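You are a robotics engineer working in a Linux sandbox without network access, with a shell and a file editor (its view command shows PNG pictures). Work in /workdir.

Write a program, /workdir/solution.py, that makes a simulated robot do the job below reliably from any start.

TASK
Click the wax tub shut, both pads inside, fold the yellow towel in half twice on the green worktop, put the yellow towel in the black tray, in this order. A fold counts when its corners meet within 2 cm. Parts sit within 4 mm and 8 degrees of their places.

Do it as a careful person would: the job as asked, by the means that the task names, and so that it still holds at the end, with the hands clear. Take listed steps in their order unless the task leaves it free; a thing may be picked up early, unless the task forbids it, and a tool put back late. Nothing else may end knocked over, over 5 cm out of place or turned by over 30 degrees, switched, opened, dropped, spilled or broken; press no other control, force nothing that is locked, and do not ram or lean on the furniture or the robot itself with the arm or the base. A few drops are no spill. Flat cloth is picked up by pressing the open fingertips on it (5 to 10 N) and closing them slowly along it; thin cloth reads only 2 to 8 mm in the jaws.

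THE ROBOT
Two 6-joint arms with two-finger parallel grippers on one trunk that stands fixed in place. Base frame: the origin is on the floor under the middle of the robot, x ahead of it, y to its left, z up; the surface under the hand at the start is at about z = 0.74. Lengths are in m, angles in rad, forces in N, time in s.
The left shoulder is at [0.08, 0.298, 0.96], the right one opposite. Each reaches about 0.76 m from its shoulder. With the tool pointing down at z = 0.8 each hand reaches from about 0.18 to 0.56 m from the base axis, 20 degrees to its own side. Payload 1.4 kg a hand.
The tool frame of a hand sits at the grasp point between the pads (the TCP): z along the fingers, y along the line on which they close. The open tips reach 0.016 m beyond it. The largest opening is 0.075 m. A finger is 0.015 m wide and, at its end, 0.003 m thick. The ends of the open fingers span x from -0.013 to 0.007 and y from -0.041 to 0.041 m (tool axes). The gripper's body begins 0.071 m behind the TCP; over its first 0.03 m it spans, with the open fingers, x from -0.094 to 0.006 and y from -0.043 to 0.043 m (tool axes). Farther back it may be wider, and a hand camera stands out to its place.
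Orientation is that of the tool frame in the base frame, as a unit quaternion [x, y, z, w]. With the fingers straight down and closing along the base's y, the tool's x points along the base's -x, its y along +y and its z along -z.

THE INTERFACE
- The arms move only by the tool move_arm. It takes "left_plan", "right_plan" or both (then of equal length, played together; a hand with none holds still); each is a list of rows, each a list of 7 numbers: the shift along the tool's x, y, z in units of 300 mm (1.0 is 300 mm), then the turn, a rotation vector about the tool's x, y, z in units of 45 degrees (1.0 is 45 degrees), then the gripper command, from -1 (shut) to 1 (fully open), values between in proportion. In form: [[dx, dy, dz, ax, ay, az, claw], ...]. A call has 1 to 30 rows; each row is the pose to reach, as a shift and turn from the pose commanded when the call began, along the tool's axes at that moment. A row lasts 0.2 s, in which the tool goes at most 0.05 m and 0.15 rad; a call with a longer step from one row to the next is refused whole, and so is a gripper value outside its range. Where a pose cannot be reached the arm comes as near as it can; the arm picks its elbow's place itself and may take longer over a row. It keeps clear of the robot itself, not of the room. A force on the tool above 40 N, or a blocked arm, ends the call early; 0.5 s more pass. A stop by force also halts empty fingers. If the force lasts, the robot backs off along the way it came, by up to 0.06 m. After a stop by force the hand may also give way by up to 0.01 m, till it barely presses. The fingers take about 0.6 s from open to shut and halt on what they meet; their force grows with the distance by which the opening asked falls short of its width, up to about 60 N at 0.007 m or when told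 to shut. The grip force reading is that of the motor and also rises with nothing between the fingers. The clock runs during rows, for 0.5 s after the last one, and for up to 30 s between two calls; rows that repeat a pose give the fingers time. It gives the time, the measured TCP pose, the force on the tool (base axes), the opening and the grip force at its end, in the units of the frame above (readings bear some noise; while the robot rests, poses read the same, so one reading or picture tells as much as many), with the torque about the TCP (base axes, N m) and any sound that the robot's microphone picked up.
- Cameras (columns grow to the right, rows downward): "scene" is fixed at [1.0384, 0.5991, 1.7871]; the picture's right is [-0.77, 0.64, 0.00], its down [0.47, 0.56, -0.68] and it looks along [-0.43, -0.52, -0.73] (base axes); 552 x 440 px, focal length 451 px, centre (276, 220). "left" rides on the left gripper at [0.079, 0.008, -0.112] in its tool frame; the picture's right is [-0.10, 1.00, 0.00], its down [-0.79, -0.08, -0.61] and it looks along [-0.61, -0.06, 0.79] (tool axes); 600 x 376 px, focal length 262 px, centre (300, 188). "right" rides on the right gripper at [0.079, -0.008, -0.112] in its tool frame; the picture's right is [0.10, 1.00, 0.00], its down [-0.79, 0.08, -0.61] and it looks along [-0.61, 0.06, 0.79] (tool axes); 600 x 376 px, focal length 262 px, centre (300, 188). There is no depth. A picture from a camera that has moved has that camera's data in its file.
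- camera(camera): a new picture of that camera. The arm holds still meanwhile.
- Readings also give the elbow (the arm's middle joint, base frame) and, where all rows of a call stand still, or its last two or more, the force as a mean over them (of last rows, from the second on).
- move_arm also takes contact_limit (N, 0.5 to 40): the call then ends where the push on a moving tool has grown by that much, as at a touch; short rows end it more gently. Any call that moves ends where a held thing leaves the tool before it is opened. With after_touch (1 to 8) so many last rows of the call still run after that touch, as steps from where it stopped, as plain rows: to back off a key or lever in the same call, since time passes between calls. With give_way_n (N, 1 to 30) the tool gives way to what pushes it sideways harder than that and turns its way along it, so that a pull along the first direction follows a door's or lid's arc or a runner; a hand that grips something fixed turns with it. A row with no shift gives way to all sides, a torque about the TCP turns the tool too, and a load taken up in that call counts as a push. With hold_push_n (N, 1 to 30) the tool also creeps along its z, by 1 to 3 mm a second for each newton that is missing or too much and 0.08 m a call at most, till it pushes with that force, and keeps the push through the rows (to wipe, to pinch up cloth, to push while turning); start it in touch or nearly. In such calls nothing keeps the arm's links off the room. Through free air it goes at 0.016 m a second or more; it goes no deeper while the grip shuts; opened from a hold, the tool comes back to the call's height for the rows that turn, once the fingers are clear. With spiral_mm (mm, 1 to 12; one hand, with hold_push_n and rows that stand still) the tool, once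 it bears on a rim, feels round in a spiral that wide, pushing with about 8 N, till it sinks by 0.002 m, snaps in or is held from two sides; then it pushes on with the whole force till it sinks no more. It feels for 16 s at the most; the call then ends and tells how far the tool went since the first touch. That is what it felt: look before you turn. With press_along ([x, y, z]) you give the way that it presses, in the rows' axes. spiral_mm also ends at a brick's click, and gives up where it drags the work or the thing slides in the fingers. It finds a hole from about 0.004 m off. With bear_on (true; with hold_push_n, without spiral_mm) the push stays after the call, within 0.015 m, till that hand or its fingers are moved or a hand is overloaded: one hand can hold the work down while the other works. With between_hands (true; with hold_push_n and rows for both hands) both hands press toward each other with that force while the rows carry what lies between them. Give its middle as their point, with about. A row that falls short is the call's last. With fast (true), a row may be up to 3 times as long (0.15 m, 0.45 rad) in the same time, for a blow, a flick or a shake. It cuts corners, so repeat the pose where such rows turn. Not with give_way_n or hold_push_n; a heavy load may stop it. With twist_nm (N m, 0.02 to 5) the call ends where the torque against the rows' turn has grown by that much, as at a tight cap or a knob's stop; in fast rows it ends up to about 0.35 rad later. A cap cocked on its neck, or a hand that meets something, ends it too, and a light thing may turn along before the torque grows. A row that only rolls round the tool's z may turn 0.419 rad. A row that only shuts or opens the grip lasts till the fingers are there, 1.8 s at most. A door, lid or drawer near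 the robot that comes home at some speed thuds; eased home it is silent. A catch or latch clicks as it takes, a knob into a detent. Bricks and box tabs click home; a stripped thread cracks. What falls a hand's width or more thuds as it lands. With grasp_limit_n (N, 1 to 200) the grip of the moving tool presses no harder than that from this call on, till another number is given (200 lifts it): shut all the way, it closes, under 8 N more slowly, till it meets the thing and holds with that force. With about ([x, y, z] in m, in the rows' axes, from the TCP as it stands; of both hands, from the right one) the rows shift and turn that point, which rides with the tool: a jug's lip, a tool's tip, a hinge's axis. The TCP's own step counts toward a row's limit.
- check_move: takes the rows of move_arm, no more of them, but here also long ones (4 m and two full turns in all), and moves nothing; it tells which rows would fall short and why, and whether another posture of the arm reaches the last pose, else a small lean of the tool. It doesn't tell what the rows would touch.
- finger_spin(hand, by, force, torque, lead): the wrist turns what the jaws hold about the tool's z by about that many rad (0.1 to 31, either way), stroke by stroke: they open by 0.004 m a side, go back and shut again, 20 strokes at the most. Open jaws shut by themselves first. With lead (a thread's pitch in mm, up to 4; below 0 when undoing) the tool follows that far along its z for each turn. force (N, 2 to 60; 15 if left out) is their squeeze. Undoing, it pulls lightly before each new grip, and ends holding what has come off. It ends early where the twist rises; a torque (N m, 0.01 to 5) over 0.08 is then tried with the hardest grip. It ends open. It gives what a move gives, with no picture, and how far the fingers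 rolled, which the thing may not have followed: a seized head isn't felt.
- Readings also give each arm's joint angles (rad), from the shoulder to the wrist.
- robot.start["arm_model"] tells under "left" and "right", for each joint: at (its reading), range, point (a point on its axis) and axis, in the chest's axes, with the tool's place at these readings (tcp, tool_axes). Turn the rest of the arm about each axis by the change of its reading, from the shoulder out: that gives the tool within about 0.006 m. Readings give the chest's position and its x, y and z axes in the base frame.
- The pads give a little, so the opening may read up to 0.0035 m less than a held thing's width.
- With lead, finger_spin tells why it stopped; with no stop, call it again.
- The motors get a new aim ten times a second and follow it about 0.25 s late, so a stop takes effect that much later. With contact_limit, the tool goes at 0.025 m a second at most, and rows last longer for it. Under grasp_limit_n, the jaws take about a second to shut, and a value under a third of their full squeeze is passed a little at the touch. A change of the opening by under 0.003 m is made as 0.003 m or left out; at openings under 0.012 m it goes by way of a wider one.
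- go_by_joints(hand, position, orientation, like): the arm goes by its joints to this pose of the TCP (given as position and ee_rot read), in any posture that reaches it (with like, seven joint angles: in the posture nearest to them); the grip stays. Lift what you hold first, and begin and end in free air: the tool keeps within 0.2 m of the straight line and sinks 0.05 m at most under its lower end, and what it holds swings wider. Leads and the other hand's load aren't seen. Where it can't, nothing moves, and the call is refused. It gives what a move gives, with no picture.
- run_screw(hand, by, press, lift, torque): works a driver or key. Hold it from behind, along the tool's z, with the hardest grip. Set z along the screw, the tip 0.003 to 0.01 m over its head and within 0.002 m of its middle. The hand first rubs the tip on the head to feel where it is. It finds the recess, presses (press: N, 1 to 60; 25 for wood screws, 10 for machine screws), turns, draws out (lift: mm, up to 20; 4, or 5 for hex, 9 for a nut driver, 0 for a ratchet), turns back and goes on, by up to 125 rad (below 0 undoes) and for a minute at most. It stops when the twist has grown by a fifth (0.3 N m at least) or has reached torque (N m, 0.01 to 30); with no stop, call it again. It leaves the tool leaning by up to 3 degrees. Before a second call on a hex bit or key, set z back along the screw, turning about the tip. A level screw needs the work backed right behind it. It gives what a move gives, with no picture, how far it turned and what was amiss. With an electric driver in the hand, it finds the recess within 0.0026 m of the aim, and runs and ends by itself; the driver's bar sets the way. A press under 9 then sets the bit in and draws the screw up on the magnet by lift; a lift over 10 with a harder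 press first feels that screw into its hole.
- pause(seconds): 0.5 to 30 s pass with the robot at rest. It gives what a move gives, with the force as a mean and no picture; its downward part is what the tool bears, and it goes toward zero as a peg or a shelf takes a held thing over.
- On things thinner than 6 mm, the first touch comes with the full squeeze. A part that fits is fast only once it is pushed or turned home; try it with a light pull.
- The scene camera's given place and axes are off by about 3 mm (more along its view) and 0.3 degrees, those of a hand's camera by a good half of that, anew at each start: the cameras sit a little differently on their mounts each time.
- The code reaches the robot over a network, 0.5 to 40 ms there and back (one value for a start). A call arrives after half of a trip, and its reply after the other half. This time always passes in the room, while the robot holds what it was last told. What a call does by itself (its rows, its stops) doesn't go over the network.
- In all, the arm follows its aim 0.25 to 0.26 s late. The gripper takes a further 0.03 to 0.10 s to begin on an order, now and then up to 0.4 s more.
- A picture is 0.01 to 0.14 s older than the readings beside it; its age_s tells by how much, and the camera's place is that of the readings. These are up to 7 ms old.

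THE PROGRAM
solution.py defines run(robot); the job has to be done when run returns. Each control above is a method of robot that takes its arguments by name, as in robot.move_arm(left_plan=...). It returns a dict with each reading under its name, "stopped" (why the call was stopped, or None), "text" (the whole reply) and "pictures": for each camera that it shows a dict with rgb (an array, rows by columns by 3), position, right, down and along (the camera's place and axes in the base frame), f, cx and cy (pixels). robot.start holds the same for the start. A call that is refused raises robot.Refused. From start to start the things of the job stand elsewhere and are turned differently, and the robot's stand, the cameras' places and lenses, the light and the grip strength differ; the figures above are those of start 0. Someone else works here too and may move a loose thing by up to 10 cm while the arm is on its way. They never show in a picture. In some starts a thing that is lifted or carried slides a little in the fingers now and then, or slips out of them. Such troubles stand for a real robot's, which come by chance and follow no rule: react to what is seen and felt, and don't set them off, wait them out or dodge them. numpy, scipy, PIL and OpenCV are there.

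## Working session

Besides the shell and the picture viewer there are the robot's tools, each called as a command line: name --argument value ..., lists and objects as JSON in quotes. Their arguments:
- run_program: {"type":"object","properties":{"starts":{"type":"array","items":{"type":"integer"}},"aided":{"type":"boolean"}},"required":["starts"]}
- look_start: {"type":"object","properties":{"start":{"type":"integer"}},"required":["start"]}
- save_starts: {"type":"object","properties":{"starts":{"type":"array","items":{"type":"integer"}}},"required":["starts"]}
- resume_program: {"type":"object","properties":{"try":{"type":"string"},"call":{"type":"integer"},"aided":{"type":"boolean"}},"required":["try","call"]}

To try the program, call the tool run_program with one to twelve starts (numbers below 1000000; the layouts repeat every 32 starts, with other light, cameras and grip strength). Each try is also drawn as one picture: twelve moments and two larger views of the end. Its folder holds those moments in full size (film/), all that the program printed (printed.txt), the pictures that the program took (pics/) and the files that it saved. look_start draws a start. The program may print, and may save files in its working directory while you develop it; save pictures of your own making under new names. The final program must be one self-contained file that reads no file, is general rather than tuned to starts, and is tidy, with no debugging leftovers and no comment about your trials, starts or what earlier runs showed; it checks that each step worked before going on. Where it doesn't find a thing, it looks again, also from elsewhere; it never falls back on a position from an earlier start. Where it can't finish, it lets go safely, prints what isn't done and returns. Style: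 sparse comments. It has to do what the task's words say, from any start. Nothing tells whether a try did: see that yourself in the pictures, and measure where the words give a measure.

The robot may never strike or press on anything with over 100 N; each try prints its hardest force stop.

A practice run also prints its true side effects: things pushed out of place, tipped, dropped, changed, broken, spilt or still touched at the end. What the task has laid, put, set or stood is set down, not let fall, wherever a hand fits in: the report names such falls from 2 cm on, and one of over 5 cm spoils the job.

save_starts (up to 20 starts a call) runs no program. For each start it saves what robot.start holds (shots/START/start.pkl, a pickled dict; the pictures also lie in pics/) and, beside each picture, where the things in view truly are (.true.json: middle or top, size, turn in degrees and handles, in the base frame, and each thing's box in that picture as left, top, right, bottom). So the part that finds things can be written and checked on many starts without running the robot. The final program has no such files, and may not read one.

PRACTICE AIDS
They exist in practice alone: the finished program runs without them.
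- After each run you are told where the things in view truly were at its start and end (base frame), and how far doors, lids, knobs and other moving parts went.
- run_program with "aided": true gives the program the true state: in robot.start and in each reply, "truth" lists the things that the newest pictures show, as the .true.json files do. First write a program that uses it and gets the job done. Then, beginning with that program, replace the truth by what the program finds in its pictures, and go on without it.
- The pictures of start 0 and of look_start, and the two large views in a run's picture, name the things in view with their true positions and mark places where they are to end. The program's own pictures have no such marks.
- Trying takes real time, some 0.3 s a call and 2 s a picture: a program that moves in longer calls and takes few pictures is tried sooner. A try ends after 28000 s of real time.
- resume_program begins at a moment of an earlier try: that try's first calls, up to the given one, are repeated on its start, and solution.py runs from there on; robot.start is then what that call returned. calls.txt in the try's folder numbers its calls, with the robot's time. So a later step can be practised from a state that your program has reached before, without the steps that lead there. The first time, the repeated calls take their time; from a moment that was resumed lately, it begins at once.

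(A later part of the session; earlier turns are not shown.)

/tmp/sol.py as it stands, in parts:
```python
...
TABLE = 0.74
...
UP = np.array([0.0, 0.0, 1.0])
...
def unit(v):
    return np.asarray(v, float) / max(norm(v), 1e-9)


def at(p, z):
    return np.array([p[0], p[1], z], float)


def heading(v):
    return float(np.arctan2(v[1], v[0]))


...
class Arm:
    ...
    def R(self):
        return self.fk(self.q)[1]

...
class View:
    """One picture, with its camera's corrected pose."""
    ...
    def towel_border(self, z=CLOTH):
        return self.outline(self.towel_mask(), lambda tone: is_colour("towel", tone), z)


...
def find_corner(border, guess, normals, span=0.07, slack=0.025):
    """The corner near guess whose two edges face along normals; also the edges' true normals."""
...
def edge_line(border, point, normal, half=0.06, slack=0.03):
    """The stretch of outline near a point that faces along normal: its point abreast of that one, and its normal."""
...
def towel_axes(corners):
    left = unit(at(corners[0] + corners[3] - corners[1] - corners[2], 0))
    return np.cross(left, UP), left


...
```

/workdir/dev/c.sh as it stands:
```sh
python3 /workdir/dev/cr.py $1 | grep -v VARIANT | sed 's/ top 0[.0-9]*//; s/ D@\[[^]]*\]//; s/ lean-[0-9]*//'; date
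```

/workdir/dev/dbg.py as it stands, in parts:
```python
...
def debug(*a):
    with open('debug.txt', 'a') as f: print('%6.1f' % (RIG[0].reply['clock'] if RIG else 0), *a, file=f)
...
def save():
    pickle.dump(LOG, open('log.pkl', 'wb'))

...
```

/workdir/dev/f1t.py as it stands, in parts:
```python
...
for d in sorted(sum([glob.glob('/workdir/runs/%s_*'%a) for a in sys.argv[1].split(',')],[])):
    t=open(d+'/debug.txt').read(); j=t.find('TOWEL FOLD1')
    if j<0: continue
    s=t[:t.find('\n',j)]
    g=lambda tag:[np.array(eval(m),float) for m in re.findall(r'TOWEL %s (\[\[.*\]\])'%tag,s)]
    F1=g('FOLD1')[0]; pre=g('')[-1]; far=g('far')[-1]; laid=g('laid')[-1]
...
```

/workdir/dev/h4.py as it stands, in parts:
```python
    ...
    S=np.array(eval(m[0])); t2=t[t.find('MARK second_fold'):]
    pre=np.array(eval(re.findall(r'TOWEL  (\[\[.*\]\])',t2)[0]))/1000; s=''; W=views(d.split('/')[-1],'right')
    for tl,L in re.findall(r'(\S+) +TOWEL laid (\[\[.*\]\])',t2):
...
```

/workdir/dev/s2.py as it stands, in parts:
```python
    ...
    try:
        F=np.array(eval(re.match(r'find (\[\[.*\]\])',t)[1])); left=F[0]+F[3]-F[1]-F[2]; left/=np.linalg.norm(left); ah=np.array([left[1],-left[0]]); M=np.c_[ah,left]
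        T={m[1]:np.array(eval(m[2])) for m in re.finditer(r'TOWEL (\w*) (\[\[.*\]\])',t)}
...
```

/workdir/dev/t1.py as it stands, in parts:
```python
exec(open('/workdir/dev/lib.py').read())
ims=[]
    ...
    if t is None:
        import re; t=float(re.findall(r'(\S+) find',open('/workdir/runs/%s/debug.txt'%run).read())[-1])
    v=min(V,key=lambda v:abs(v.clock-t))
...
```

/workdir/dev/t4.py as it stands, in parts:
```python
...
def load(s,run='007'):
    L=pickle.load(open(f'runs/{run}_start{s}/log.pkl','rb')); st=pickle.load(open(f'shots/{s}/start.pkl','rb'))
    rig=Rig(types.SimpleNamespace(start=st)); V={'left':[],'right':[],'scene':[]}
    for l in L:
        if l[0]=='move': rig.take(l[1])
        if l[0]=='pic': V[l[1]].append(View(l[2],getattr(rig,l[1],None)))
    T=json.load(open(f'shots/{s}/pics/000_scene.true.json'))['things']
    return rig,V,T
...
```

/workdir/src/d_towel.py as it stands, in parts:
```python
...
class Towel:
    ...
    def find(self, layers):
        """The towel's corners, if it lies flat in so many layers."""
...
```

```bash
cd /workdir && cat dev/tags.py dev/pic.py; grep -n -A40 "MARK second" runs/059_start172/debug.txt | cut -c1-230 | head -48; sh dev/c.sh 058 | grep -v AGAIN
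```

```text
# usage: tags.py 'run_dirs glob' TAG cam scale cols  -> picture taken at/after TAG, cropped round the towel for the scene camera
import sys,glob,re,pickle
import numpy as np
from PIL import Image, ImageDraw
ims=[]
for d in sorted(sum([glob.glob('/workdir/runs/%s*'%a) for a in sys.argv[1].split(',')],[])):
    L=pickle.load(open(d+'/log.pkl','rb')); txt=open(d+'/debug.txt').read()
    for tag in sys.argv[2].split(','):
        tag,cam=tag.split(':')
        m=re.findall(r'^ *(\S+) +%s[ |]'%tag,txt,re.M)
        if not m: continue
        t=float(m[-1]); c=[e for e in L if e[0]=='pic' and e[1]==cam and e[5]>=t-0.06]
        if not c: continue
        e=c[0]; im=Image.fromarray(e[2]['rgb']); S=int(sys.argv[3])
        if cam=='scene':
            T=[x for x in e[4] or [] if x['name']=='yellow towel']
            p=np.array(T[0]['centre']) if T else np.array([.45,-.2,.75]); q=(p-e[3]['p'])@e[3]['R']; u,v=np.array([e[2]['cx'],e[2]['cy']])+e[2]['f']*q[:2]/q[2]
            im=im.crop((int(u-64),int(v-40),int(u+64),int(v+40)))
        im=im.resize((S,int(S*.627)),Image.BICUBIC); ImageDraw.Draw(im).text((3,3),d.split('/')[-1]+' '+tag,fill=(255,0,255)); ims.append(im)
n=int(sys.argv[4]); w,h=ims[0].size
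c=Image.new('RGB',(w*n,h*((len(ims)+n-1)//n)))
for k,i in enumerate(ims): c.paste(i,((k%n)*w,(k//n)*h))
c.save('/workdir/dev/v.png')
# usage: pic.py run cam t1,t2,... [cols] [scale]
import sys,pickle,glob
import numpy as np, cv2
L=pickle.load(open(glob.glob('/workdir/runs/%s*'%sys.argv[1])[0]+'/log.pkl','rb')); ims=[]
sc=float(sys.argv[5]) if len(sys.argv)>5 else 1
for t in sys.argv[3].split(','):
    e=min([e for e in L if e[0]=='pic' and e[1]==sys.argv[2]],key=lambda e:abs(e[5]-float(t)))
    im=cv2.resize(e[2]['rgb'],None,fx=sc,fy=sc,interpolation=cv2.INTER_AREA if sc<1 else cv2.INTER_CUBIC).copy(); cv2.putText(im,'%.1f'%e[5],(3,14),0,.5,(255,0,255)); ims.append(im)
n=int(sys.argv[4]) if len(sys.argv)>4 else 2
ims+=[ims[0]*0]*(-len(ims)%n)
cv2.imwrite('/workdir/dev/v.png',np.vstack([np.hstack(ims[i:i+n]) for i in range(0,len(ims),n)])[...,::-1])
80: 150.5 MARK second_fold 145
81- 154.4 find [[297.4, 240.6], [337.0, -116.8], [523.2, -101.4], [477.1, 256.4]] [2.2 8.1 3.4 1.7]
82- 154.4    TOWEL  [[477, 251, 749], [522, -86, 753], [508, -104, 745], [478, 252, 743]] 0.758 0.51
83- 154.4 pitch 20.0
84- 154.4 room 56.8
85- 158.0 approach right [ 441.4 -111.2  748. ] [ 437.2 -108.8  748. ]
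86- 159.4 approach right [ 437.2 -108.8  748. ] [ 435.3 -108.   748. ]
87- 166.8 pressed | r tip [428.2 -89.5 743.3] F [-0.2 -0.1 13.4] w 53.6 g 0
88- 172.8 shut | r tip [426.4 -81.  745.2] F [-1.8 -1.2  6. ] w 7.2 g 33
89- 174.2 lift | r tip [425.4 -80.2 778.6] F [-1.4 -0.5 -2.1] w 6.3 g 27
90- 174.2    TOWEL lift [[479, 241, 749], [515, -92, 789], [486, -113, 765], [480, 241, 743]] 0.807 0.48
91- 177.4    TOWEL far [[501, 96, 749], [524, -117, 893], [485, -158, 862], [502, 96, 743]] 0.901 0.33
92- 181.0 overhang right [27, 'h'] radius 140.0
93- 181.0 laid | r tip [408.3  50.2 763.1] F [-4.2 -5.5  1.3] w 6.3 g 27
94- 181.0    TOWEL laid [[501, 96, 749], [475, 103, 766], [469, 12, 767], [502, 96, 743]] 0.79 0.26
95- 186.8 overhang right [11, 'h'] radius 131.3
96- 186.8 laid | r tip [409.8  40.4 762.6] F [-3.2 -5.5  1.5] w 6.3 g 28
97- 186.8    TOWEL laid [[501, 96, 749], [473, 95, 764], [471, 3, 766], [502, 96, 743]] 0.79 0.26
98- 186.8 lean -10.75073378253065
99- 190.5 FOLD2 | r tip [410.1  22.1 858.5] F [3.4 4.7 1. ] w 54.7 g 0
100- 190.5    TOWEL FOLD2 [[501, 96, 749], [481, 98, 753], [472, 90, 761], [502, 96, 743]] 0.777 0.26
101- 190.5 MARK stow 173
102- 193.8 find [[311.4, 71.0], [349.3, -102.1], [529.4, -74.7], [504.2, 104.1]] [-1.6  3.4  1.9 17. ]
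103- 193.8    TOWEL  [[501, 96, 749], [481, 98, 753], [472, 90, 761], [502, 96, 743]] 0.777 0.26
104- 193.8 room 79.7
105- 197.5 approach right [439.3 -88.4 756. ] [427.8 -89.7 756. ]
106- 198.9 approach right [427.8 -89.7 756. ] [424.8 -90.3 756. ]
107- 204.1 pressed | r tip [418.4 -68.6 746.7] F [ 1.1  0.1 10.6] w 63.6 g 0
108- 209.6 shut | r tip [416.7 -58.  749.7] F [1.1 0.1 4.1] w 12.2 g 49
109- 210.9 lift | r tip [414.8 -58.4 777.1] F [-0.7 -0.4 -2. ] w 11.8 g 47
110- 210.9    TOWEL lift [[500, 84, 749], [481, 86, 753], [471, 76, 761], [501, 83, 743]] 0.812 0.22
111- 216.9 over | r tip [ 404.2 -302.   821.9] F [-4.   1.3 -0.6] w 11.6 g 47
112- 216.9    TOWEL over [[514, -202, 753], [510, -210, 758], [501, -217, 766], [515, -201, 747]] 0.861 0.18
113- 218.8 mid | r tip [ 403.9 -337.5  772.7] F [0.2 0.7 0.9] w 11.6 g 47
114- 218.8    TOWEL mid [[513, -210, 753], [509, -218, 758], [499, -227, 766], [514, -209, 747]] 0.811 0.23
115- 223.0 STOWED | r tip [ 402.5 -336.5  877.3] F [-0.8 -0.4 -1.8] w 39.7 g 0
116- 223.0    TOWEL STOWED [[513, -209, 753], [509, -217, 758], [499, -227, 766], [514, -208, 747]] 0.778 0.27
117- 224.8 stowed [[-74.9, -85.1], [111.2, 90.8]]
== 058_start160
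   FOLD1 max 10 A-D [-3 5 11] B-C [ 2 10 7] w3.8/3.2 l5@145 r2@133
   FOLD2 max 12 A[-1 4 5] B[ 0 5 11] C[-3 -7 18] pitch0 w6.1 r7@140
  STOWED max 12 A[0 1 6] B[ 4 4 11] C[ 4 -8 17] w12.4
== 058_start161
   FOLD1 max 13 A-D [-5 5 5] B-C [ 1 13 10] w3.8/2.9 l-1@145 r-1@133
   FOLD2 max 18 A[-4 4 5] B[-11 14 4] C[-9 3 17] pitch12 w7.4 r8@140
  STOWED max 15 A[-2 -1 5] B[-4 11 7] C[ 0 -3 18] w11.6
== 058_start162
   FOLD1 max  9 A-D [-5 -1 8] B-C [-3 9 12] w4.6/3.8 l0@145 r5@133
   FOLD2 max 13 A[-5 0 5] B[-8 10 9] C[-7 0 17] pitch0 w7.6 r7@140
  STOWED max 13 A[-1 -3 5] B[2 8 9] C[ 4 -5 17] w15.1
== 058_start163
   FOLD1 max 15 A-D [-4 2 5] B-C [ 4 14 14] w4.2/2.6 l2@145 r6@133
   FOLD2 max 13 A[-4 0 5] B[-9 5 8] C[-7 -8 23] pitch0 w7.5 r8@140
  STOWED max 14 A[-3 0 5] B[1 6 8] C[ 1 -8 19] w13.0
== 058_start164
   FOLD1 max 17 A-D [ 1 2 10] B-C [ 7 16 9] w3.9/3.4 l1@145 r-3@133
   FOLD2 max 16 A[2 2 6] B[-8 8 5] C[-14 2 18] pitch0 w6.5 r11@140
  STOWED max 12 A[1 3 5] B[-3 11 8] C[-2 -1 18] w11.1
== 058_start165
   FOLD1 max 18 A-D [-5 6 9] B-C [ 6 17 8] w3.8/3.6 l0@145 r17@133 l-1@145 r4@126
   FOLD2 max 12 A[-5 5 4] B[-1 12 6] C[-6 6 18] pitch8 w6.2 r12@140
   PRINTED Not done: laying the towel in the tray (the towel isn't where it was seen).
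== 058_start166
   FOLD1 max  9 A-D [-3 4 5] B-C [-1 9 11] w2.3/3.2 l-22@145 r-3@133 l-1@161 r-1@133
   FOLD2 max 28 A[-4 3 4] B[-19 20 3] C[-12 6 16] pitch4 w8.1 r0@140 r0@145 r9@150
  STOWED max 25 A[-3 3 5] B[-4 21 5] C[ 6 -2 16] w12.8
== 058_start167
   FOLD1 max 16 A-D [-4 3 6] B-C [ 3 16 13] w5.1/4.4 l-1@145 r-5@133
   FOLD2 max 12 A[-5 3 4] B[5 1 4] C[ 2 -7 20] pitch0 w7.5 r2@140
  STOWED max 18 A[-2 2 5] B[9 1 4] C[ 11 -10 17] w13.1
== 058_start168
   FOLD1 max  9 A-D [ 0 -1 6] B-C [-6 7 12] w4.3/3.8 l3@145 r7@133
   FOLD2 max 18 A[ 0 -2 6] B[-14 9 9] C[-10 -5 18] pitch0 w6.7 r6@140
  STOWED max 18 A[1 1 6] B[-10 15 8] C[-4 -2 17] w13.2
== 058_start169
   FOLD1 max 15 A-D [-4 -1 6] B-C [ 4 14 10] w3.5/3.7 l6@145 r-3@133
   FOLD2 max 11 A[-4 1 5] B[ 1 4 10] C[ 0 -7 19] pitch12 w6.5 r13@140
  STOWED max 12 A[-1 -1 5] B[6 2 9] C[ 8 -9 16] w11.0
== 058_start170
   FOLD1 max 13 A-D [-6 2 7] B-C [ 0 13 11] w3.8/3.8 l3@145 r-3@133
   FOLD2 max 14 A[-6 3 5] B[-4 5 10] C[-5 -9 19] pitch0 w6.5 r6@140
  STOWED max 15 A[-2 -2 5] B[3 2 9] C[ 5 -13 18] w13.5
== 058_start171
   FOLD1 max 11 A-D [-4 5 10] B-C [ 3 11 7] w4.1/3.1 l5@145 r0@133
   FOLD2 max 12 A[-3 5 5] B[-2 8 10] C[-5 -4 18] pitch0 w6.1 r7@140
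  STOWED max 13 A[3 0 5] B[ 7 5 10] C[ 5 -8 18] w13.7
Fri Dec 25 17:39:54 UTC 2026
```

```bash
cd /workdir && python3 dev/pic.py 059_start172 right 177.4,181,186.8,190.5 2 1
```

```text
(no output)
```

View /workdir/dev/v.png

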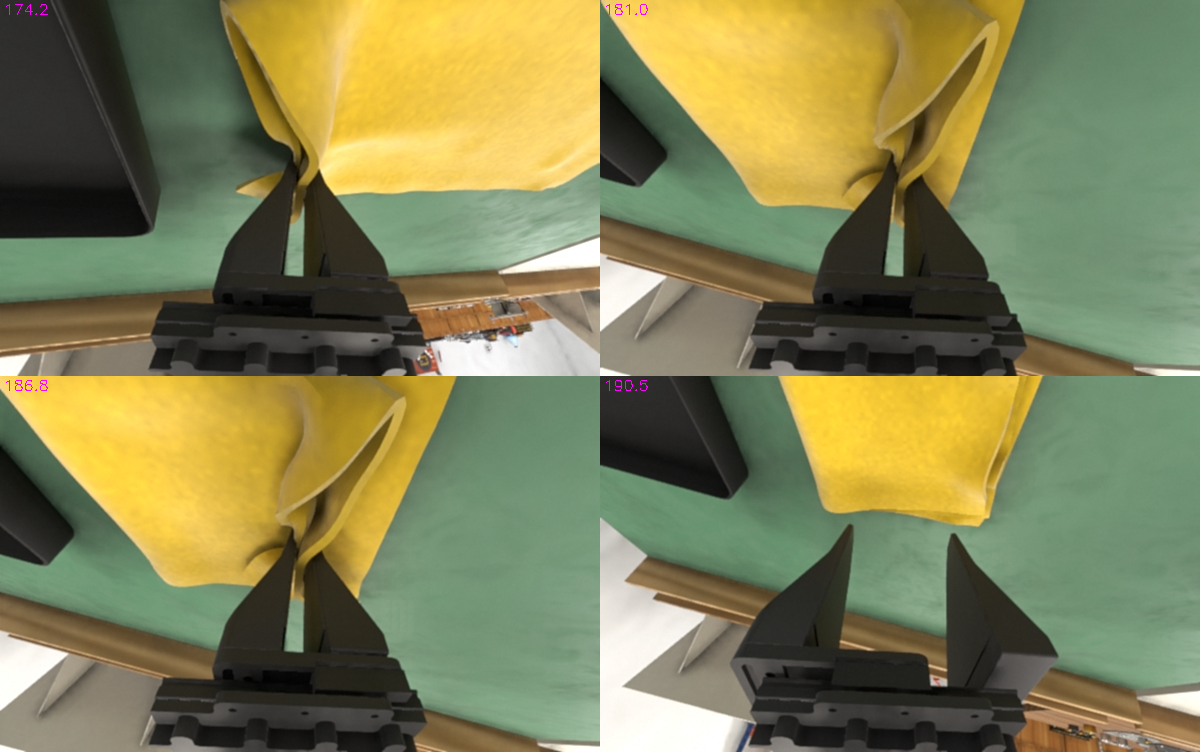

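```bash
cd /workdir && cat dev/lib.py; cat dev/l2.py; cat dev/cr.py; ls runs | sed 's/_start.*//' | uniq -c | tail -16 | tr '\n' ' '; nproc
```

```text
import pickle,sys,json,time,types,glob
exec(open('/workdir/src/a_core.py').read()); exec(open('/workdir/src/b_vision.py').read())
np.set_printoptions(precision=1,suppress=True,linewidth=220)
KN={'wax tub':'tub','wax pad':'pad','tub lid':'lid'}
def mm(v): return np.round(np.asarray(v)*1000,1)
def views(run,name=None):
    run=sorted(glob.glob(f'/workdir/runs/{run}*'))[0]
    L=pickle.load(open(run+'/log.pkl','rb')); V=[]
    for l in L:
        if l[0]=='pic' and name in (None,l[1]):
            v=View(l[2]); v.p,v.R,v.hand,v.truth,v.clock,v.name=l[3]['p'],l[3]['R'],l[3]['hand'],l[4],l[5],l[1]; V.append(v)
    return V
def feet(v,kind): return [np.r_[t['centre'][:2],t['foot_top_z'][0]] for t in v.truth if KN.get(t['name'])==kind]
def overlay(v,centre,half,scale,sets):
    c=np.array(centre).astype(int); im=cv2.getRectSubPix(v.rgb.astype(np.uint8),(2*half+1,2*half+1),(float(c[0]),float(c[1])))
    im=cv2.resize(im,None,fx=scale,fy=scale,interpolation=cv2.INTER_CUBIC)
    for pts,col in sets:
        for u in pts: cv2.circle(im,tuple((((u-c+half)+.5)*scale-.5).round().astype(int).tolist()),1,col,-1)
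    return im
def sheet(ims,cols,name='/workdir/dev/v.png'):
    ims=ims+[ims[0]*0]*(-len(ims)%cols)
    cv2.imwrite(name,np.vstack([np.hstack(ims[i:i+cols]) for i in range(0,len(ims),cols)])[...,::-1])
def rings(v,kind,foot,frame=np.eye(3)):
    ring=np.array([way(a) for a in np.linspace(0,2*np.pi,60)])
    return v.pixel(foot+np.vstack([ring*r+UP*z for r,lo,hi in SHAPES[kind] for z in (lo,hi)])@frame.T)
import sys,glob,re
import numpy as np
for d in sorted(sum([glob.glob('/workdir/runs/%s*'%a) for a in sys.argv[1].split(',')],[])):
    t=open(d+'/debug.txt').read(); t=t[t.find('MARK second'):]; s=''
    for l in t.split('\n'):
        m=re.search(r'overhang right \[(\S+), (\S+)\] radius (\S+)',l)
        if m: s+=' | %s %s%s@%.0f'%(l[:6].strip(),m[1],'s'*('s' in m[2]),float(m[3]))
        m=re.search(r'laid . r tip \[(.*?)\]',l)
        if m: tip=np.array(m[1].split(),float)
        m=re.search(r'TOWEL (laid|FOLD2|STOWED) (\[\[.*\]\])',l)
        if m:
            A,B,C,D=np.array(eval(m[2]))
            s+=' %s B%s C%s'%(m[1][0],(B-D)[:2],(C-D)[:2])+(' tip%s'%(tip-D).round().astype(int) if m[1]=='laid' else '')
    print(d.split('/')[-1].replace('start',''),re.sub(r'\s+',' ',s).replace('[ ','['))
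import sys,glob,re
import numpy as np
tags=sys.argv[2] if len(sys.argv)>2 else 'FOLD1|FOLD2|STOWED'
for d in sorted(sum([glob.glob('/workdir/runs/%s_*'%a) for a in sys.argv[1].split(',')],[])):
    print('==',d.split('/')[-1]); ov=[]
    for l in open(d+'/debug.txt'):
        if re.search('AGAIN|STOP(?!.*left the tool)|VARIANT|THIN',l): print('  ',l[:100].strip())
        m=re.search(r'overhang (\w)\w+ \[(\S+), (\S+)\] radius (\S+)',l)
        if m: ov.append('%s%s%s@%.0f'%(m[1],m[2][:3],'s'*('s' in m[3]),float(m[4])))
        if ' lift |' in l: ov.append('w'+'/'.join(re.findall(r' w (\S+)',l)))
        m=re.search(r' lean (\S+)',l)
        if m: ov.append('lean%.0f'%float(m[1]))
        m=re.search(r' pitch (\S+)',l)
        if m: ov.append('pitch%.0f'%float(m[1]))
        m=re.search(r'length (\S+)',l)
        if m: ov.append('len'+m[1])
        m=re.search(r'TOWEL (%s) (\[\[.*\]\]) (\S+) (\S+)'%tags,l)
        if m:
            A,B,C,D=np.array(eval(m[2]))
            if np.linalg.norm(C-D)>200: s='A-D %s B-C %s'%(A-D,B-C); mx=max(np.linalg.norm((A-D)[:2]),np.linalg.norm((B-C)[:2]))
            else: s='A%s B%s C%s D@%s'%(A-D,B-D,C-D,D); mx=max(np.linalg.norm((p-q)[:2]) for p in (A,B,C,D) for q in (A,B,C,D))
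            print('  %6s max %2.0f %s top %s'%(m[1],mx,re.sub(r'\s+',' ',s),m[3]),' '.join(ov)); ov=[]
    p=open(d+'/printed.txt').read().strip()
    if p: print('   PRINTED',p[-200:])
      1 044       1 045      12 046       1 047       1 048       1 049       1 050       1 051       1 052       1 053       1 054       1 055       1 056       1 057      12 058      12 059 2
```

```bash
cd /workdir && ls runs | sed 's/_start.*//; s/_.*//' | uniq -c | tr '\n' ' '; echo; ls runs | tail -50 | tr '\n' ' '; df -h . | tail -1; ls runs/*/log.pkl | wc -l; grep -l "TOWEL FOLD2" runs/*/debug.txt | sed 's/_start.*//' | uniq -c | tr '\n' ' '
```

```text
      1 003       2 004       1 005       1 006       3 007       1 008       1 009       6 010       1 011       4 012       4 013       6 014       3 015       4 016       1 017       1 018       1 019       1 020       1 021       1 022       1 023       6 024       1 025       1 026       1 027       1 028       8 029       1 030       1 031       1 032       1 033      12 034       8 035      12 036       1 037      12 038      12 039       1 040       1 041       1 042       1 043       1 044       1 045      12 046       1 047       1 048       1 049       1 050       1 051       1 052       1 053       1 054       1 055       1 056       1 057      12 058      12 059 
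043_start148 044_start148 045_start148 046_start132 046_start137 046_start141 046_start144 046_start148 046_start151 046_start152 046_start153 046_start154 046_start155 046_start157 046_start159 047_start153 048_start153 049_start153 050_start153 051_start153 052_start159 053_start154 054_start157 055_start148 056_start132 057_start151 058_start160 058_start161 058_start162 058_start163 058_start164 058_start165 058_start166 058_start167 058_start168 058_start169 058_start170 058_start171 059_start165 059_start166 059_start172 059_start173 059_start174 059_start175 059_start176 059_start177 059_start178 059_start179 059_start180 059_start181 /dev/vda        252G   12G   70G  14% /
175
      6 runs/024       1 runs/025       1 runs/027       8 runs/029      11 runs/034       8 runs/035      11 runs/036      12 runs/038      12 runs/039      12 runs/046      12 runs/058      12 runs/059 
```

```bash
cd /workdir && cat > dev/skew.py <<'EOF'
exec(open('/workdir/dev/lib.py').read())
import re
rows=[]
for d in sorted(sum([glob.glob('/workdir/runs/%s_*'%a) for a in sys.argv[1].split(',')],[])):
    t=open(d+'/debug.txt').read()
    if 'TOWEL FOLD2' not in t: continue
    t=t[t.find('MARK second'):]
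    tl=float(re.findall(r'^ *(\S+) laid \|',t,re.M)[-1])
    g=lambda tag: np.array(eval(re.findall(r'TOWEL %s (\[\[.*\]\])'%tag,t)[-1]))/1000 if 'TOWEL '+tag in t else np.full((4,3),np.nan)
    F,S,far=g('FOLD2'),g('STOWED'),g('far')
    F1=np.array(eval(re.findall(r'TOWEL  (\[\[.*\]\])',t)[0]))/1000
    L=pickle.load(open(d+'/log.pkl','rb'))
    P=[l for l in L if l[0]=='pic']
    def mk(l):
        v=View(l[2]); v.p,v.R,v.hand,v.truth,v.clock,v.name=l[3]['p'],l[3]['R'],l[3]['hand'],l[4],l[5],l[1]; return v
    v=mk([l for l in P if l[1]=='right' and l[5]<=tl+0.06][-1])
    tf=float(re.findall(r'^ *(\S+) FOLD2 \|',t,re.M)[-1])
    v2=mk([l for l in P if l[1]=='right' and l[5]>=tf-0.06][0])
    s2=mk([l for l in P if l[1]=='scene' and l[5]>=tf-0.06][0])
    tfar=float(re.findall(r'^ *(\S+) +TOWEL far',t,re.M)[-1])
    sf=mk([l for l in P if l[1]=='scene' and l[5]<=tfar+0.06][-1])
    pitch=float((re.findall(r'pitch (\S+)',t) or [0])[-1])
    rows.append(dict(name=d.split('/')[-1].replace('start',''),F=F,S=S,F1=F1,far=far,v=v,v2=v2,s2=s2,sf=sf,pitch=pitch))
for r in rows:
    for k in ('v','v2','s2','sf'):
        r[k]=dict(rgb=r[k].rgb.astype(np.uint8),p=r[k].p,R=r[k].R,f=r[k].f,c=r[k].centre,hand=r[k].hand)
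pickle.dump(rows,open('/workdir/dev/f2.pkl','wb')); print(len(rows))
EOF
python3 dev/skew.py 036,038,039,046,058,059
cat > dev/skew2.py <<'EOF'
exec(open('/workdir/dev/lib.py').read())
def mk(d):
    v=View(dict(rgb=d['rgb'],f=d['f'],cx=d['c'][0]+.5,cy=d['c'][1]+.5,position=d['p'],right=d['R'][:,0],down=d['R'][:,1],along=d['R'][:,2])); v.hand=d['hand']; return v
rows=pickle.load(open('/workdir/dev/f2.pkl','rb')); out=[]
for r in rows:
    v=mk(r['v']); A,B,C,D=r['F']; p,R,w=v.hand
    left=unit(at(R[:,1],0)); ahead=np.cross(left,UP)
    e=edge_line(v.towel_border(TABLE+.005),at(D-ahead*.05,TABLE+.005),left,0.12,0.03)
    if not e: print(r['name'],'no edge'); continue
    left=e[1]; ahead=np.cross(left,UP)
    f=edge_line(v.towel_border(TABLE+.017),at(D-ahead*.09-left*.18,TABLE+.017),-left,0.075,0.04)
    if not f: print(r['name'],'no fold'); continue
    th=np.degrees(np.arcsin(f[1]@ahead))
    F1=r['F1']; b=(F1[1]-F1[2])[0]
    ex=((B+C)/2-D)@ahead
    out.append([th,ex*1000,(p-D)@ahead*1000,r['pitch'],b*1000,np.degrees(heading(ahead))])
    print(r['name'],'skew %5.1f ex %5.1f tip %5.1f pitch %2.0f b %3.0f yaw %4.1f'%tuple(out[-1]))
out=np.array(out); print(np.corrcoef(out.T).round(2)[1]); print(out.mean(0),out.std(0))
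EOF
python3 dev/skew2.py | tail -40
```

```text
71
039_157 skew  -2.8 ex   4.3 tip -79.6 pitch 20 b   5 yaw  8.8
039_158 skew   1.9 ex  -0.9 tip -83.9 pitch 12 b   7 yaw 10.1
046_132 skew   0.9 ex -17.5 tip -98.0 pitch  0 b -11 yaw 11.0
046_137 skew  -1.0 ex -10.6 tip -94.5 pitch 12 b  -4 yaw 10.6
046_141 skew   0.5 ex  -1.5 tip -88.1 pitch 16 b   5 yaw -2.6
046_144 skew   1.1 ex  -8.6 tip -84.7 pitch  8 b  -4 yaw  2.2
046_148 skew   2.5 ex  -8.3 tip -90.3 pitch  0 b   3 yaw  6.3
046_151 skew   1.9 ex  -8.1 tip -84.8 pitch  4 b   9 yaw 11.9
046_152 skew   3.0 ex  -4.9 tip -89.1 pitch  4 b   0 yaw  9.0
046_153 skew   1.5 ex  -3.5 tip -89.7 pitch  0 b   6 yaw  7.5
046_154 skew   2.0 ex -13.6 tip -95.0 pitch 20 b   1 yaw  9.5
046_155 skew   1.1 ex -11.0 tip -94.3 pitch  0 b   1 yaw 16.1
046_157 skew  -0.0 ex  -8.1 tip -91.9 pitch 20 b   1 yaw  7.0
046_159 skew   4.3 ex  -5.6 tip -88.1 pitch  8 b   6 yaw  8.8
058_160 skew   1.6 ex  -1.6 tip -88.8 pitch  0 b   2 yaw  6.1
058_161 skew   1.6 ex  -8.4 tip -92.6 pitch 12 b   1 yaw  9.8
058_162 skew   1.8 ex  -6.7 tip -88.3 pitch  0 b  -3 yaw  8.1
058_163 skew   0.6 ex  -8.1 tip -88.7 pitch  0 b   4 yaw 13.3
058_164 skew   2.7 ex -10.2 tip -89.6 pitch  0 b   7 yaw  7.6
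058_165 skew  -1.8 ex  -1.9 tip -87.8 pitch  8 b   6 yaw 10.0
058_166 skew  -0.3 ex -14.0 tip -94.3 pitch  4 b  -1 yaw  6.1
058_167 skew   3.6 ex   2.9 tip -76.2 pitch  0 b   3 yaw  9.8
058_168 skew   2.2 ex -11.5 tip -90.2 pitch  0 b  -6 yaw  9.1
058_169 skew   1.8 ex   0.3 tip -86.1 pitch 12 b   4 yaw  5.7
058_170 skew   1.1 ex  -4.5 tip -92.5 pitch  0 b   0 yaw  1.2
058_171 skew   2.1 ex  -3.2 tip -86.6 pitch  0 b   3 yaw  8.7
059_165 skew   1.3 ex  -2.9 tip -84.7 pitch  8 b   5 yaw  8.3
059_166 skew   0.6 ex -13.3 tip -94.5 pitch  0 b   0 yaw  6.4
059_172 skew   4.5 ex -25.5 tip -98.7 pitch 20 b  14 yaw  7.5
059_173 skew   3.0 ex  -9.5 tip -88.9 pitch 12 b  12 yaw -0.8
059_174 skew  -0.3 ex  -3.1 tip -83.0 pitch  0 b   7 yaw 10.1
059_175 skew   1.0 ex -19.0 tip -93.3 pitch  0 b   9 yaw 13.3
059_176 skew   4.2 ex  -9.6 tip -86.3 pitch  8 b  -1 yaw  2.8
059_177 skew   0.8 ex  -2.7 tip -84.4 pitch  4 b  -1 yaw  1.6
059_178 skew   1.4 ex  -0.6 tip -81.6 pitch  0 b   4 yaw  2.7
059_179 skew   3.3 ex  -7.7 tip -84.0 pitch  4 b  -2 yaw  8.8
059_180 skew   1.4 ex  -5.9 tip -91.3 pitch  0 b   1 yaw  7.7
059_181 skew   1.5 ex  -5.4 tip -84.5 pitch  4 b   2 yaw  8.7
[-0.2  1.   0.8  0.1 -0.  -0.1]
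[  1.3  -7.1 -88.8   5.5   3.2   8.1] [1.5 5.8 5.2 6.4 5.5 3.9]
```

```bash
cd /workdir && cat > dev/skew3.py <<'EOF'
exec(open('/workdir/dev/lib.py').read())
import re
def mk(d):
    v=View(dict(rgb=d['rgb'],f=d['f'],cx=d['c'][0]+.5,cy=d['c'][1]+.5,position=d['p'],right=d['R'][:,0],down=d['R'][:,1],along=d['R'][:,2])); v.hand=d['hand']; return v
rows=pickle.load(open('/workdir/dev/f2.pkl','rb')); out=[]
names='ex exB exC tip backM backB backC Derr Dmove planerr pitch hfar shut nlay'.split()
for r in rows:
    t=open('/workdir/runs/%s/debug.txt'%r['name'].replace('_','_start')).read(); t=t[t.find('MARK second'):t.find('FOLD2 |')]
    co=np.array(eval(re.findall(r'find (\[\[.*\]\])',t)[-1]))/1000; co=np.c_[co,np.full(4,.748)]
    a0,l0=towel_axes(co)
    num=lambda s: np.array(s.split(),float)/1000
    grip=num(re.findall(r'pressed . r tip \[(.*?)\]',t)[-1]); shut=num(re.findall(r'shut . r tip \[(.*?)\]',t)[-1])
    T=np.array(eval(re.findall(r'TOWEL  (\[\[.*\]\])',t)[-1]))/1000
    v=mk(r['v']); A,B,C,D=r['F']; p,R,w=v.hand
    left=unit(at(R[:,1],0)); ahead=np.cross(left,UP)
    sf=mk(r['sf']); Df=r['far'][3]
    c=find_corner(sf.towel_border(TABLE+.008),at(Df,TABLE+.008),[left,ahead],.12,.05)
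    if not c: continue
    backM=(co[2]-grip)@a0
    e=edge_line(v.towel_border(TABLE+.008),at(D-left*.03,TABLE+.008),ahead,0.03,0.02)
    o=[((B+C)/2-D)@ahead,(B-D)@ahead,(C-D)@ahead,(p-D)@ahead,backM,(T[1]-grip)@a0,(T[2]-grip)@a0,(c[0]-Df)@ahead,(D-Df)@ahead,(p-c[0])@ahead+backM,r['pitch']/1000,(e[0]-D)@ahead if e else np.nan,(shut-grip)@a0,len(re.findall('laid .',t))/2000]
    out.append(np.array(o)*1000); 
    if r['name']>'046': print(r['name'],out[-1].round(0).astype(int))
out=np.array(out); print(names); print(np.nanmean(out,0)); print(np.nanstd(out,0))
np.save('/workdir/dev/f2.npy',out)
def reg(y,cols):
    X=np.c_[out[:,[names.index(c) for c in cols]],np.ones(len(out))]; Y=out[:,names.index(y)]; k=np.isfinite(X).all(1)
    b=np.linalg.lstsq(X[k],Y[k],rcond=None)[0]; print(y,dict(zip(cols+['1'],b.round(2).tolist())),'res',(Y[k]-X[k]@b).std().round(1),k.sum())
for y in ('ex','exB','exC'):
    reg(y,['tip']); reg(y,['tip','backM']); reg(y,['tip','backB','backC']); reg(y,['tip','backM','pitch','shut','nlay']); reg(y,['backM','Derr','Dmove','planerr','pitch'])
EOF
python3 dev/skew3.py
```

```text
046_132 [                 -18                  -22                  -13                  -97                   93                   81                   91                    3                    0                   -7
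                    0 -9223372036854775808                   -2                    1]
046_137 [                 -11                  -13                   -9                  -92                   86                   86                   88                    0                    0                   -6
                   12 -9223372036854775808                   -1                    1]
046_141 [                  -1                    0                   -2                  -86                   86                   90                   86                    3                    0                   -3
                   16 -9223372036854775808                    2                    2]
046_144 [                  -9                   -9                   -8                  -84                   82                   77                   81                    1                    0                   -3
                    8 -9223372036854775808                    1                    2]
046_148 [                  -8                   -8                   -8                  -90                   85                   88                   84                    2                    0                   -7
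                    0 -9223372036854775808                   -2                    1]
046_151 [                  -8                   -4                  -13                  -84                   82                   88                   75                    4                    0                   -6
                    4 -9223372036854775808                   -3                    1]
046_152 [                  -5                   -5                   -5                  -88                   85                   88                   86                    1                    0                   -4
                    4 -9223372036854775808                   -1                    1]
046_153 [                  -4                   -2                   -5                  -89                   88                   95                   88                    6                    1                   -6
                    0 -9223372036854775808                   -1                    1]
046_154 [                 -14                  -15                  -12                  -92                   90                   91                   88                    2                    0                   -5
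                   20 -9223372036854775808                    1                    1]
046_155 [                 -11                  -12                  -10                  -94                   93                   89                   85                    7                    0                   -7
                    0 -9223372036854775808                   -6                    1]
046_157 [                  -7                   -8                   -6                  -89                   89                   91                   88                    0                   -1                   -1
                   20 -9223372036854775808                    2                    2]
046_159 [                  -6                   -3                   -8                  -87                   86                   90                   82                    3                    0                   -5
                    8 -9223372036854775808                   -1                    1]
058_160 [                  -2                    0                   -4                  -88                   89                   91                   88                    4                    0                   -3
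                    0 -9223372036854775808                   -3                    1]
058_161 [                  -9                   -9                   -9                  -91                   85                   91                   88                   -1                    0                   -5
                   12 -9223372036854775808                    0                    1]
058_162 [                  -7                   -7                   -7                  -88                   93                   82                   85                    7                    1                   -1
                    0 -9223372036854775808                    0                    1]
058_163 [                  -8                   -8                   -8                  -88                   86                   90                   83                    4                    0                   -6
                    0 -9223372036854775808                   -6                    1]
058_164 [                 -10                   -7                  -14                  -89                   84                   85                   76                   -1                    0                   -5
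                    0 -9223372036854775808                   -6                    1]
058_165 [                  -2                    0                   -5                  -86                   91                   95                   87                    5                    0                   -1
                    8 -9223372036854775808                    1                    1]
058_166 [                 -14                  -17                  -11                  -93                   89                   91                   91                   -1                   -1                   -5
                    4 -9223372036854775808                   -1                    3]
058_167 [                   3                    5                    1                  -75                   82                   83                   78                   10                    0                   -4
                    0 -9223372036854775808                   -2                    1]
058_168 [                 -12                  -13                  -11                  -89                   95                   81                   86                   10                    0                   -3
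                    0 -9223372036854775808                   -3                    1]
058_169 [                   0                    1                    0                  -85                   87                   92                   86                    4                    0                   -1
                   12 -9223372036854775808                    0                    1]
058_170 [                  -5                   -4                   -5                  -92                   85                   91                   91                   -3                    0                   -4
                    0 -9223372036854775808                   -5                    1]
058_171 [                  -3                   -1                   -6                  -86                   86                   88                   84                    2                    0                   -2
                    0 -9223372036854775808                   -2                    1]
059_165 [                  -3                    0                   -6                  -83                   87                   92                   85                    7                    1                   -2
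                    8 -9223372036854775808                    0                    2]
059_166 [                 -13                  -15                  -11                  -95                   91                   93                   92                    0                    0                   -4
                    0 -9223372036854775808                   -4                    1]
059_172 [                 -26                  -21                  -30                  -96                   93                   94                   78                   -1                    0                   -2
                   20 -9223372036854775808                   -1                    2]
059_173 [                  -9                   -4                  -15                  -88                   87                   88                   76                    0                    0                   -1
                   12 -9223372036854775808                    0                    1]
059_174 [                  -3                    1                   -7                  -83                   82                   85                   75                    2                    0                   -3
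                    0 -9223372036854775808                   -3                    1]
059_175 [                 -19                  -14                  -25                  -92                   87                   87                   75                    0                    0                   -6
                    0 -9223372036854775808                   -6                    2]
059_176 [                 -10                  -10                   -9                  -85                   92                   82                   83                    9                    0                   -2
                    8 -9223372036854775808                    0                    1]
059_177 [                  -3                   -3                   -3                  -85                   83                   83                   84                   -1                    0                   -1
                    4 -9223372036854775808                   -2                    2]
059_178 [                  -1                    1                   -2                  -83                   85                   87                   82                    6                    0                   -4
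                    0 -9223372036854775808                    0                    2]
059_179 [                  -8                   -9                   -7                  -83                   83                   79                   81                    3                    0                   -3
                    4 -9223372036854775808                   -2                    1]
059_180 [                  -6                   -6                   -6                  -91                   95                   89                   87                    8                    0                   -3
                    0 -9223372036854775808                   -4                    2]
059_181 [                  -6                   -4                   -8                  -84                   90                   86                   83                    7                    0                    0
                    4 -9223372036854775808                   -1                    1]
['ex', 'exB', 'exC', 'tip', 'backM', 'backB', 'backC', 'Derr', 'Dmove', 'planerr', 'pitch', 'hfar', 'shut', 'nlay']
[ -7.2  -5.7  -8.7 -87.7  87.7  87.9  83.    3.    0.   -3.    5.5   nan  -2.    1.4]
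[5.9 6.6 6.3 5.3 4.2 4.  5.3 3.3 0.3 3.8 6.4 nan 2.3 0.8]
ex {'tip': 0.9, '1': 72.22} res 3.4 71
ex {'tip': 0.89, 'backM': -0.04, '1': 74.39} res 3.4 71
ex {'tip': 1.09, 'backB': 0.19, 'backC': 0.4, '1': 38.56} res 2.6 71
ex {'tip': 0.91, 'backM': 0.01, 'pitch': -0.16, 'shut': 0.42, 'nlay': -1.1, '1': 75.38} res 3.1 71
ex {'backM': -0.91, 'Derr': 0.84, 'Dmove': -1.56, 'planerr': 0.97, 'pitch': -0.1, '1': 73.99} res 3.3 71
exB {'tip': 1.04, '1': 85.64} res 3.5 71
exB {'tip': 1.02, 'backM': -0.06, '1': 89.22} res 3.5 71
exB {'tip': 1.13, 'backB': 0.51, 'backC': -0.03, '1': 51.25} res 2.9 71
exB {'tip': 1.03, 'backM': -0.06, 'pitch': 0.0, 'shut': -0.09, 'nlay': -0.22, '1': 89.35} res 3.5 71
exB {'backM': -1.07, 'Derr': 0.97, 'Dmove': -0.04, 'planerr': 1.05, 'pitch': -0.02, '1': 88.65} res 3.5 71
exC {'tip': 0.77, '1': 58.79} res 4.8 71
exC {'tip': 0.76, 'backM': -0.01, '1': 59.56} res 4.8 71
exC {'tip': 1.05, 'backB': -0.13, 'backC': 0.83, '1': 25.87} res 2.6 71
exC {'tip': 0.79, 'backM': 0.07, 'pitch': -0.33, 'shut': 0.92, 'nlay': -1.98, '1': 61.4} res 4.1 71
exC {'backM': -0.76, 'Derr': 0.71, 'Dmove': -3.08, 'planerr': 0.9, 'pitch': -0.17, '1': 59.33} res 4.7 71/workdir/dev/skew3.py:23: RuntimeWarning: invalid value encountered in cast
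  if r['name']>'046': print(r['name'],out[-1].round(0).astype(int))
/workdir/dev/skew3.py:24: RuntimeWarning: Mean of empty slice
  out=np.array(out); print(names); print(np.nanmean(out,0)); print(np.nanstd(out,0))
numpy/lib/_nanfunctions_impl.py:2015: RuntimeWarning: Degrees of freedom <= 0 for slice.
  var = nanvar(a, axis=axis, dtype=dtype, out=out, ddof=ddof,
```

```bash
cd /workdir && grep -A28 "MARK first" runs/059_start173/debug.txt | cut -c1-200; cat > dev/f1.py <<'EOF'
exec(open('/workdir/dev/lib.py').read())
import re
names='a ya b yb zA zB tlx tly trx try ol or Rl Rr gly gry glx grx wl wr'.split(); out=[]
num=lambda s: np.array(s.split(),float)
for d in sorted(sum([glob.glob('/workdir/runs/%s_*'%a) for a in sys.argv[1].split(',')],[])):
    t=open(d+'/debug.txt').read()
    if 'TOWEL FOLD1' not in t: continue
    t=t[t.find('MARK first'):t.find('MARK second')]
    g=lambda tag: np.array(eval(re.findall(r'TOWEL %s (\[\[.*\]\])'%tag,t)[-1]),float)
    A,B,C,D=g('FOLD1'); T=g('')
    left=unit(at(D-C,0)); ahead=np.cross(left,UP); a0,l0=towel_axes(T)
    tips=lambda tag: [num(x) for x in re.findall(tag+r' . l tip \[(.*?)\].*r tip \[(.*?)\]',t)[-1]]
    tl,tr=tips('laid'); gl,gr=tips('pressed')
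    o=[re.findall(r'overhang %s \[(\S+), \S+\] radius (\S+)'%s,t) for s in ('left','right')]
    if not all(o): continue
    w=re.findall(r' w (\S+)',re.findall(r'lift \|.*',t)[-1])
    out.append([(A-D)@ahead,(A-D)@left,(B-C)@ahead,(B-C)@left,(A-D)[2],(B-C)[2],(tl-D)@ahead,(tl-D)@left,(tr-C)@ahead,(tr-C)@left,float(o[0][-1][0]),float(o[1][-1][0]),float(o[0][-1][1]),float(o[1][-1][1]),(gl-T[0])@l0,(gr-T[1])@l0,(gl-T[0])@a0,(gr-T[1])@a0,float(w[0]),float(w[1])])
    if d.split('/')[-1]>'058': print(d.split('/')[-1][9:],' '.join('%4.0f'%x for x in out[-1]))
out=np.array(out); print('   ',' '.join('%4s'%n for n in names)); print('   ',' '.join('%4.0f'%x for x in out.mean(0))); print('   ',' '.join('%4.1f'%x for x in out.std(0)))
def reg(y,cols):
    X=np.c_[out[:,[names.index(c) for c in cols]],np.ones(len(out))]; Y=out[:,names.index(y)]
    b=np.linalg.lstsq(X,Y,rcond=None)[0]; print(y,dict(zip(cols+['1'],b.round(2).tolist())),'std',Y.std().round(1),'res',(Y-X@b).std().round(1),len(Y))
reg('ya',['tly']); reg('ya',['tly','gly']); reg('ya',['tly','gly','try','gry'])
reg('yb',['try']); reg('yb',['try','gry']); reg('yb',['tly','gly','try','gry'])
reg('a',['ol']); reg('a',['ol','tlx']); reg('a',['ol','or','tly','try','tlx','trx'])
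reg('b',['or']); reg('b',['or','trx']); reg('b',['or','try','gry']); reg('b',['ol','or','tly','try','tlx','trx','grx','wr'])
EOF
python3 dev/f1.py 036,038,039,046,058,059
```

```text
 107.6 MARK first_fold 110
 109.2 find [[379.9, 245.6], [366.4, -96.2], [723.0, -117.2], [735.0, 240.6]] [-14.7   0.4   1.2  -1.7]
 109.2    TOWEL  [[380, 248, 744], [368, -95, 743], [725, -111, 745], [734, 245, 744]] 0.757 0.98
 112.8 approach left [379.4 230.6 744. ] [378.3 232.2 744. ]
 112.8 approach right [366.9 -81.2 744. ] [368.6 -81.8 744. ]
 114.2 approach left [378.3 232.2 744. ] [377.8 231.7 744. ]
 114.2 approach right [368.6 -81.8 744. ] [368.4 -80.6 744. ]
 119.0 pressed | l tip [385.7 231.1 744.9] F [ 2.1 -0.5  9.4] w 35.5 g 0 | r tip [376.3 -83.7 742.2] F [1.5 1.3 8.8] w 36.0 g 0
 123.1 shut | l tip [392.9 231.1 745. ] F [-0.2 -0.6  4. ] w 3.4 g 56 | r tip [383.4 -82.4 743.1] F [0.3 0.9 3.5] w 3.4 g 56
 124.6 lift | l tip [394.  231.  780.4] F [ 0.6 -0.5 -2.1] w 3.4 g 56 | r tip [383.4 -82.5 777.5] F [-0.8 -1.1 -2.5] w 3.4 g 56
 124.6    TOWEL lift [[398, 242, 783], [385, -95, 774], [712, -113, 745], [722, 246, 744]] 0.789 0.94
 124.6 shifts [0.]
 129.1    TOWEL far [[320, 245, 887], [308, -93, 866], [484, -102, 745], [493, 255, 744]] 0.892 0.56
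 132.5 overhang left [3, 'h'] radius 145.0
 132.5 overhang right [6, 'h'] radius 133.0
 132.5 laid | l tip [457.5 236.2 761. ] F [-3.3  1.1  0.6] w 3.4 g 56 | r tip [436.2 -80.1 759.7] F [-3.3 -2.5  0.9] w 3.4 g 56
 132.5    TOWEL laid [[461, 247, 763], [437, -92, 758], [484, -102, 745], [493, 255, 744]] 0.783 0.5
 136.9 FOLD1 | l tip [463.  236.2 840.8] F [ 3.  -1.  -1.8] w 34.7 g 0 | r tip [440.5 -79.2 839.6] F [3.1 2.1 0.8] w 34.9 g 0
 136.9    TOWEL FOLD1 [[495, 251, 748], [496, -90, 755], [484, -102, 745], [493, 256, 743]] 0.758 0.51
 136.9 MARK second_fold 141
 140.9 find [[316.6, 262.7], [314.8, -97.4], [494.7, -100.3], [494.8, 257.8]] [ 3.3  1.5  1.4 -0.1]
 140.9    TOWEL  [[495, 251, 748], [496, -90, 755], [484, -102, 745], [493, 256, 743]] 0.758 0.51
 140.9 pitch 12.000000000000002
 140.9 room 72.5
 144.4 approach right [ 412.5 -100.1  748. ] [412.  -97.9 748. ]
 145.7 approach right [412.  -97.9 748. ] [412.1 -98.3 748. ]
 150.6 pressed | r tip [408.2 -79.  742.8] F [ 0.4  0.3 10.4] w 53.9 g 0
 157.2 shut | r tip [408.  -70.2 745.4] F [-0.9 -1.2  5.5] w 7.5 g 32
 158.5 lift | r tip [409.5 -68.5 779.6] F [ 0.1  1.1 -2.4] w 6.5 g 26Traceback (most recent call last):
  File "/workdir/dev/f1.py", line 17, in <module>
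    out.append([(A-D)@ahead,(A-D)@left,(B-C)@ahead,(B-C)@left,(A-D)[2],(B-C)[2],(tl-D)@ahead,(tl-D)@left,(tr-C)@ahead,(tr-C)@left,float(o[0][-1][0]),float(o[1][-1][0]),float(o[0][-1][1]),float(o[1][-1][1]),(gl-T[0])@l0,(gr-T[1])@l0,(gl-T[0])@a0,(gr-T[1])@a0,float(w[0]),float(w[1])])
                                                                                                                                  ~~~~~^^^^^^^^^^^^^
ValueError: could not convert string to float: 'None'
```

```bash
cd /workdir && sed -i "s/if not all(o): continue/if not all(o) or 'None' in (o[0][-1][0],o[1][-1][0]): continue/" dev/f1.py && python3 dev/f1.py 036,038,039,046,058,059
```

```text
160   -3    5    3   10   11    7  -39  -10  -52   24    5    2  145  133  -12   12    6    5    4    3
161   -4    6    3   13    5   10  -37  -13  -52   24   -1   -1  145  133  -15   12   12   12    4    3
162   -5   -1   -2    9    8   12  -40  -14  -45   26    0    5  145  133  -15   14    7    9    5    4
163   -4    3    7   13    5   14  -38  -13  -50   27    2    6  145  133  -18   15   13   10    4    3
164    1    2    9   15   10    9  -39  -16  -53   25    1   -3  145  133  -11   16    7    3    4    3
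165   -4    7    8   16    9    8  -37  -10  -57   27   -1    4  145  126  -14   13    7    2    4    4
166   -3    4   -0    9    5   11  -27  -15  -55   16   -1   -1  161  133  -17    5   12   15    2    3
167   -4    4    5   15    6   13  -39  -11  -50   25   -1   -5  145  133  -16   11    8    8    5    4
168   -0   -1   -5    7    6   12  -35  -18  -46   27    3    7  145  133  -18   15   12    6    4    4
169   -4   -1    6   13    6   10  -39  -17  -52   26    6   -3  145  133  -18   12    7    7    4    4
170   -6    2    0   13    7   11  -40  -15  -56   24    3   -3  145  133  -17   11   11    7    4    4
171   -3    5    4   11   10    7  -41  -14  -51   25    5    0  145  133  -18   11    5    5    4    3
165   -5    5    7   13    6   13  -39  -12  -51   27   -4   -2  145  133  -15   13    7    4    4    3
166   -4   -2    1    9    6   10  -41  -19  -55   18    1    0  145  133  -18    7    5    8    4    4
172   -1   -1   15   17    6    8  -39  -10  -61   27    0   10  145  126  -12   12   11    4    3    4
173    2   -5   12   12    5   10  -35  -21  -48   21    3    6  145  133  -17   12    6    8    3    3
174   -3    5   10   18    6    8  -39  -11  -51   28    0    2  145  133  -12   12    6    5    4    3
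175   -3    3   11   15    6   10  -39  -14  -50   26    6    3  145  133  -18   13   12   11    6    2
176   -5    2   -1   10   13   13  -38  -14  -50   24   -2   -2  145  133  -16   11    9   11    5    4
177    1    2   -0    8    8   12  -41  -14  -49   22    3   10  145  133  -14   15    5    8    5    5
178   -2   -2    5   10    6   14  -38  -13  -51   25    2    5  145  133  -14   13    8    2    4    4
179   -1    1   -1    5   14   12  -34  -16  -45   24    0    6  145  133  -16   16   11    7    4    4
180   -2    2    2    8   13    7  -37  -16  -51   25   -2    7  145  133  -16   14   15   11    4    3
181    0    1    3   11    6   11  -35  -12  -47   26    0    3  145  133  -14   14    8    8    4    4
       a   ya    b   yb   zA   zB  tlx  tly  trx  try   ol   or   Rl   Rr  gly  gry  glx  grx   wl   wr
      -4    3    5   13    8   10  -39  -12  -50   26    2    4  144  133  -14   13    9    7    4    3
     2.7  2.6  5.9  3.3  3.1  2.8  3.9  3.3  4.7  3.0  4.5  5.7  4.1  3.5  2.2  2.1  3.1  3.2  0.6  0.6
ya {'tly': 0.56, '1': 9.93} std 2.6 res 1.9 62
ya {'tly': 0.69, 'gly': -0.28, '1': 7.54} std 2.6 res 1.8 62
ya {'tly': 0.66, 'gly': -0.26, 'try': 0.05, 'gry': -0.07, '1': 7.27} std 2.6 res 1.8 62
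yb {'try': 0.61, '1': -2.78} std 3.3 res 2.7 62
yb {'try': 0.9, 'gry': -0.64, '1': -2.07} std 3.3 res 2.5 62
yb {'tly': 0.19, 'gly': 0.14, 'try': 0.69, 'gry': -0.55, '1': 6.44} std 3.3 res 2.4 62
a {'ol': 0.26, '1': -4.28} std 2.7 res 2.4 62
a {'ol': 0.22, 'tlx': 0.41, '1': 11.73} std 2.7 res 1.9 62
a {'ol': 0.21, 'or': 0.03, 'tly': -0.18, 'try': -0.02, 'tlx': 0.42, 'trx': -0.01, '1': 9.9} std 2.7 res 1.8 62
b {'or': 0.24, '1': 4.24} std 5.9 res 5.7 62
b {'or': 0.27, 'trx': -0.35, '1': -13.3} std 5.9 res 5.5 62
b {'or': 0.2, 'try': 0.85, 'gry': -0.84, '1': -7.04} std 5.9 res 5.4 62
b {'ol': -0.03, 'or': 0.19, 'tly': 0.27, 'try': 0.48, 'tlx': 0.1, 'trx': -0.4, 'grx': 0.06, 'wr': 1.05, '1': -24.79} std 5.9 res 5.1 62
```

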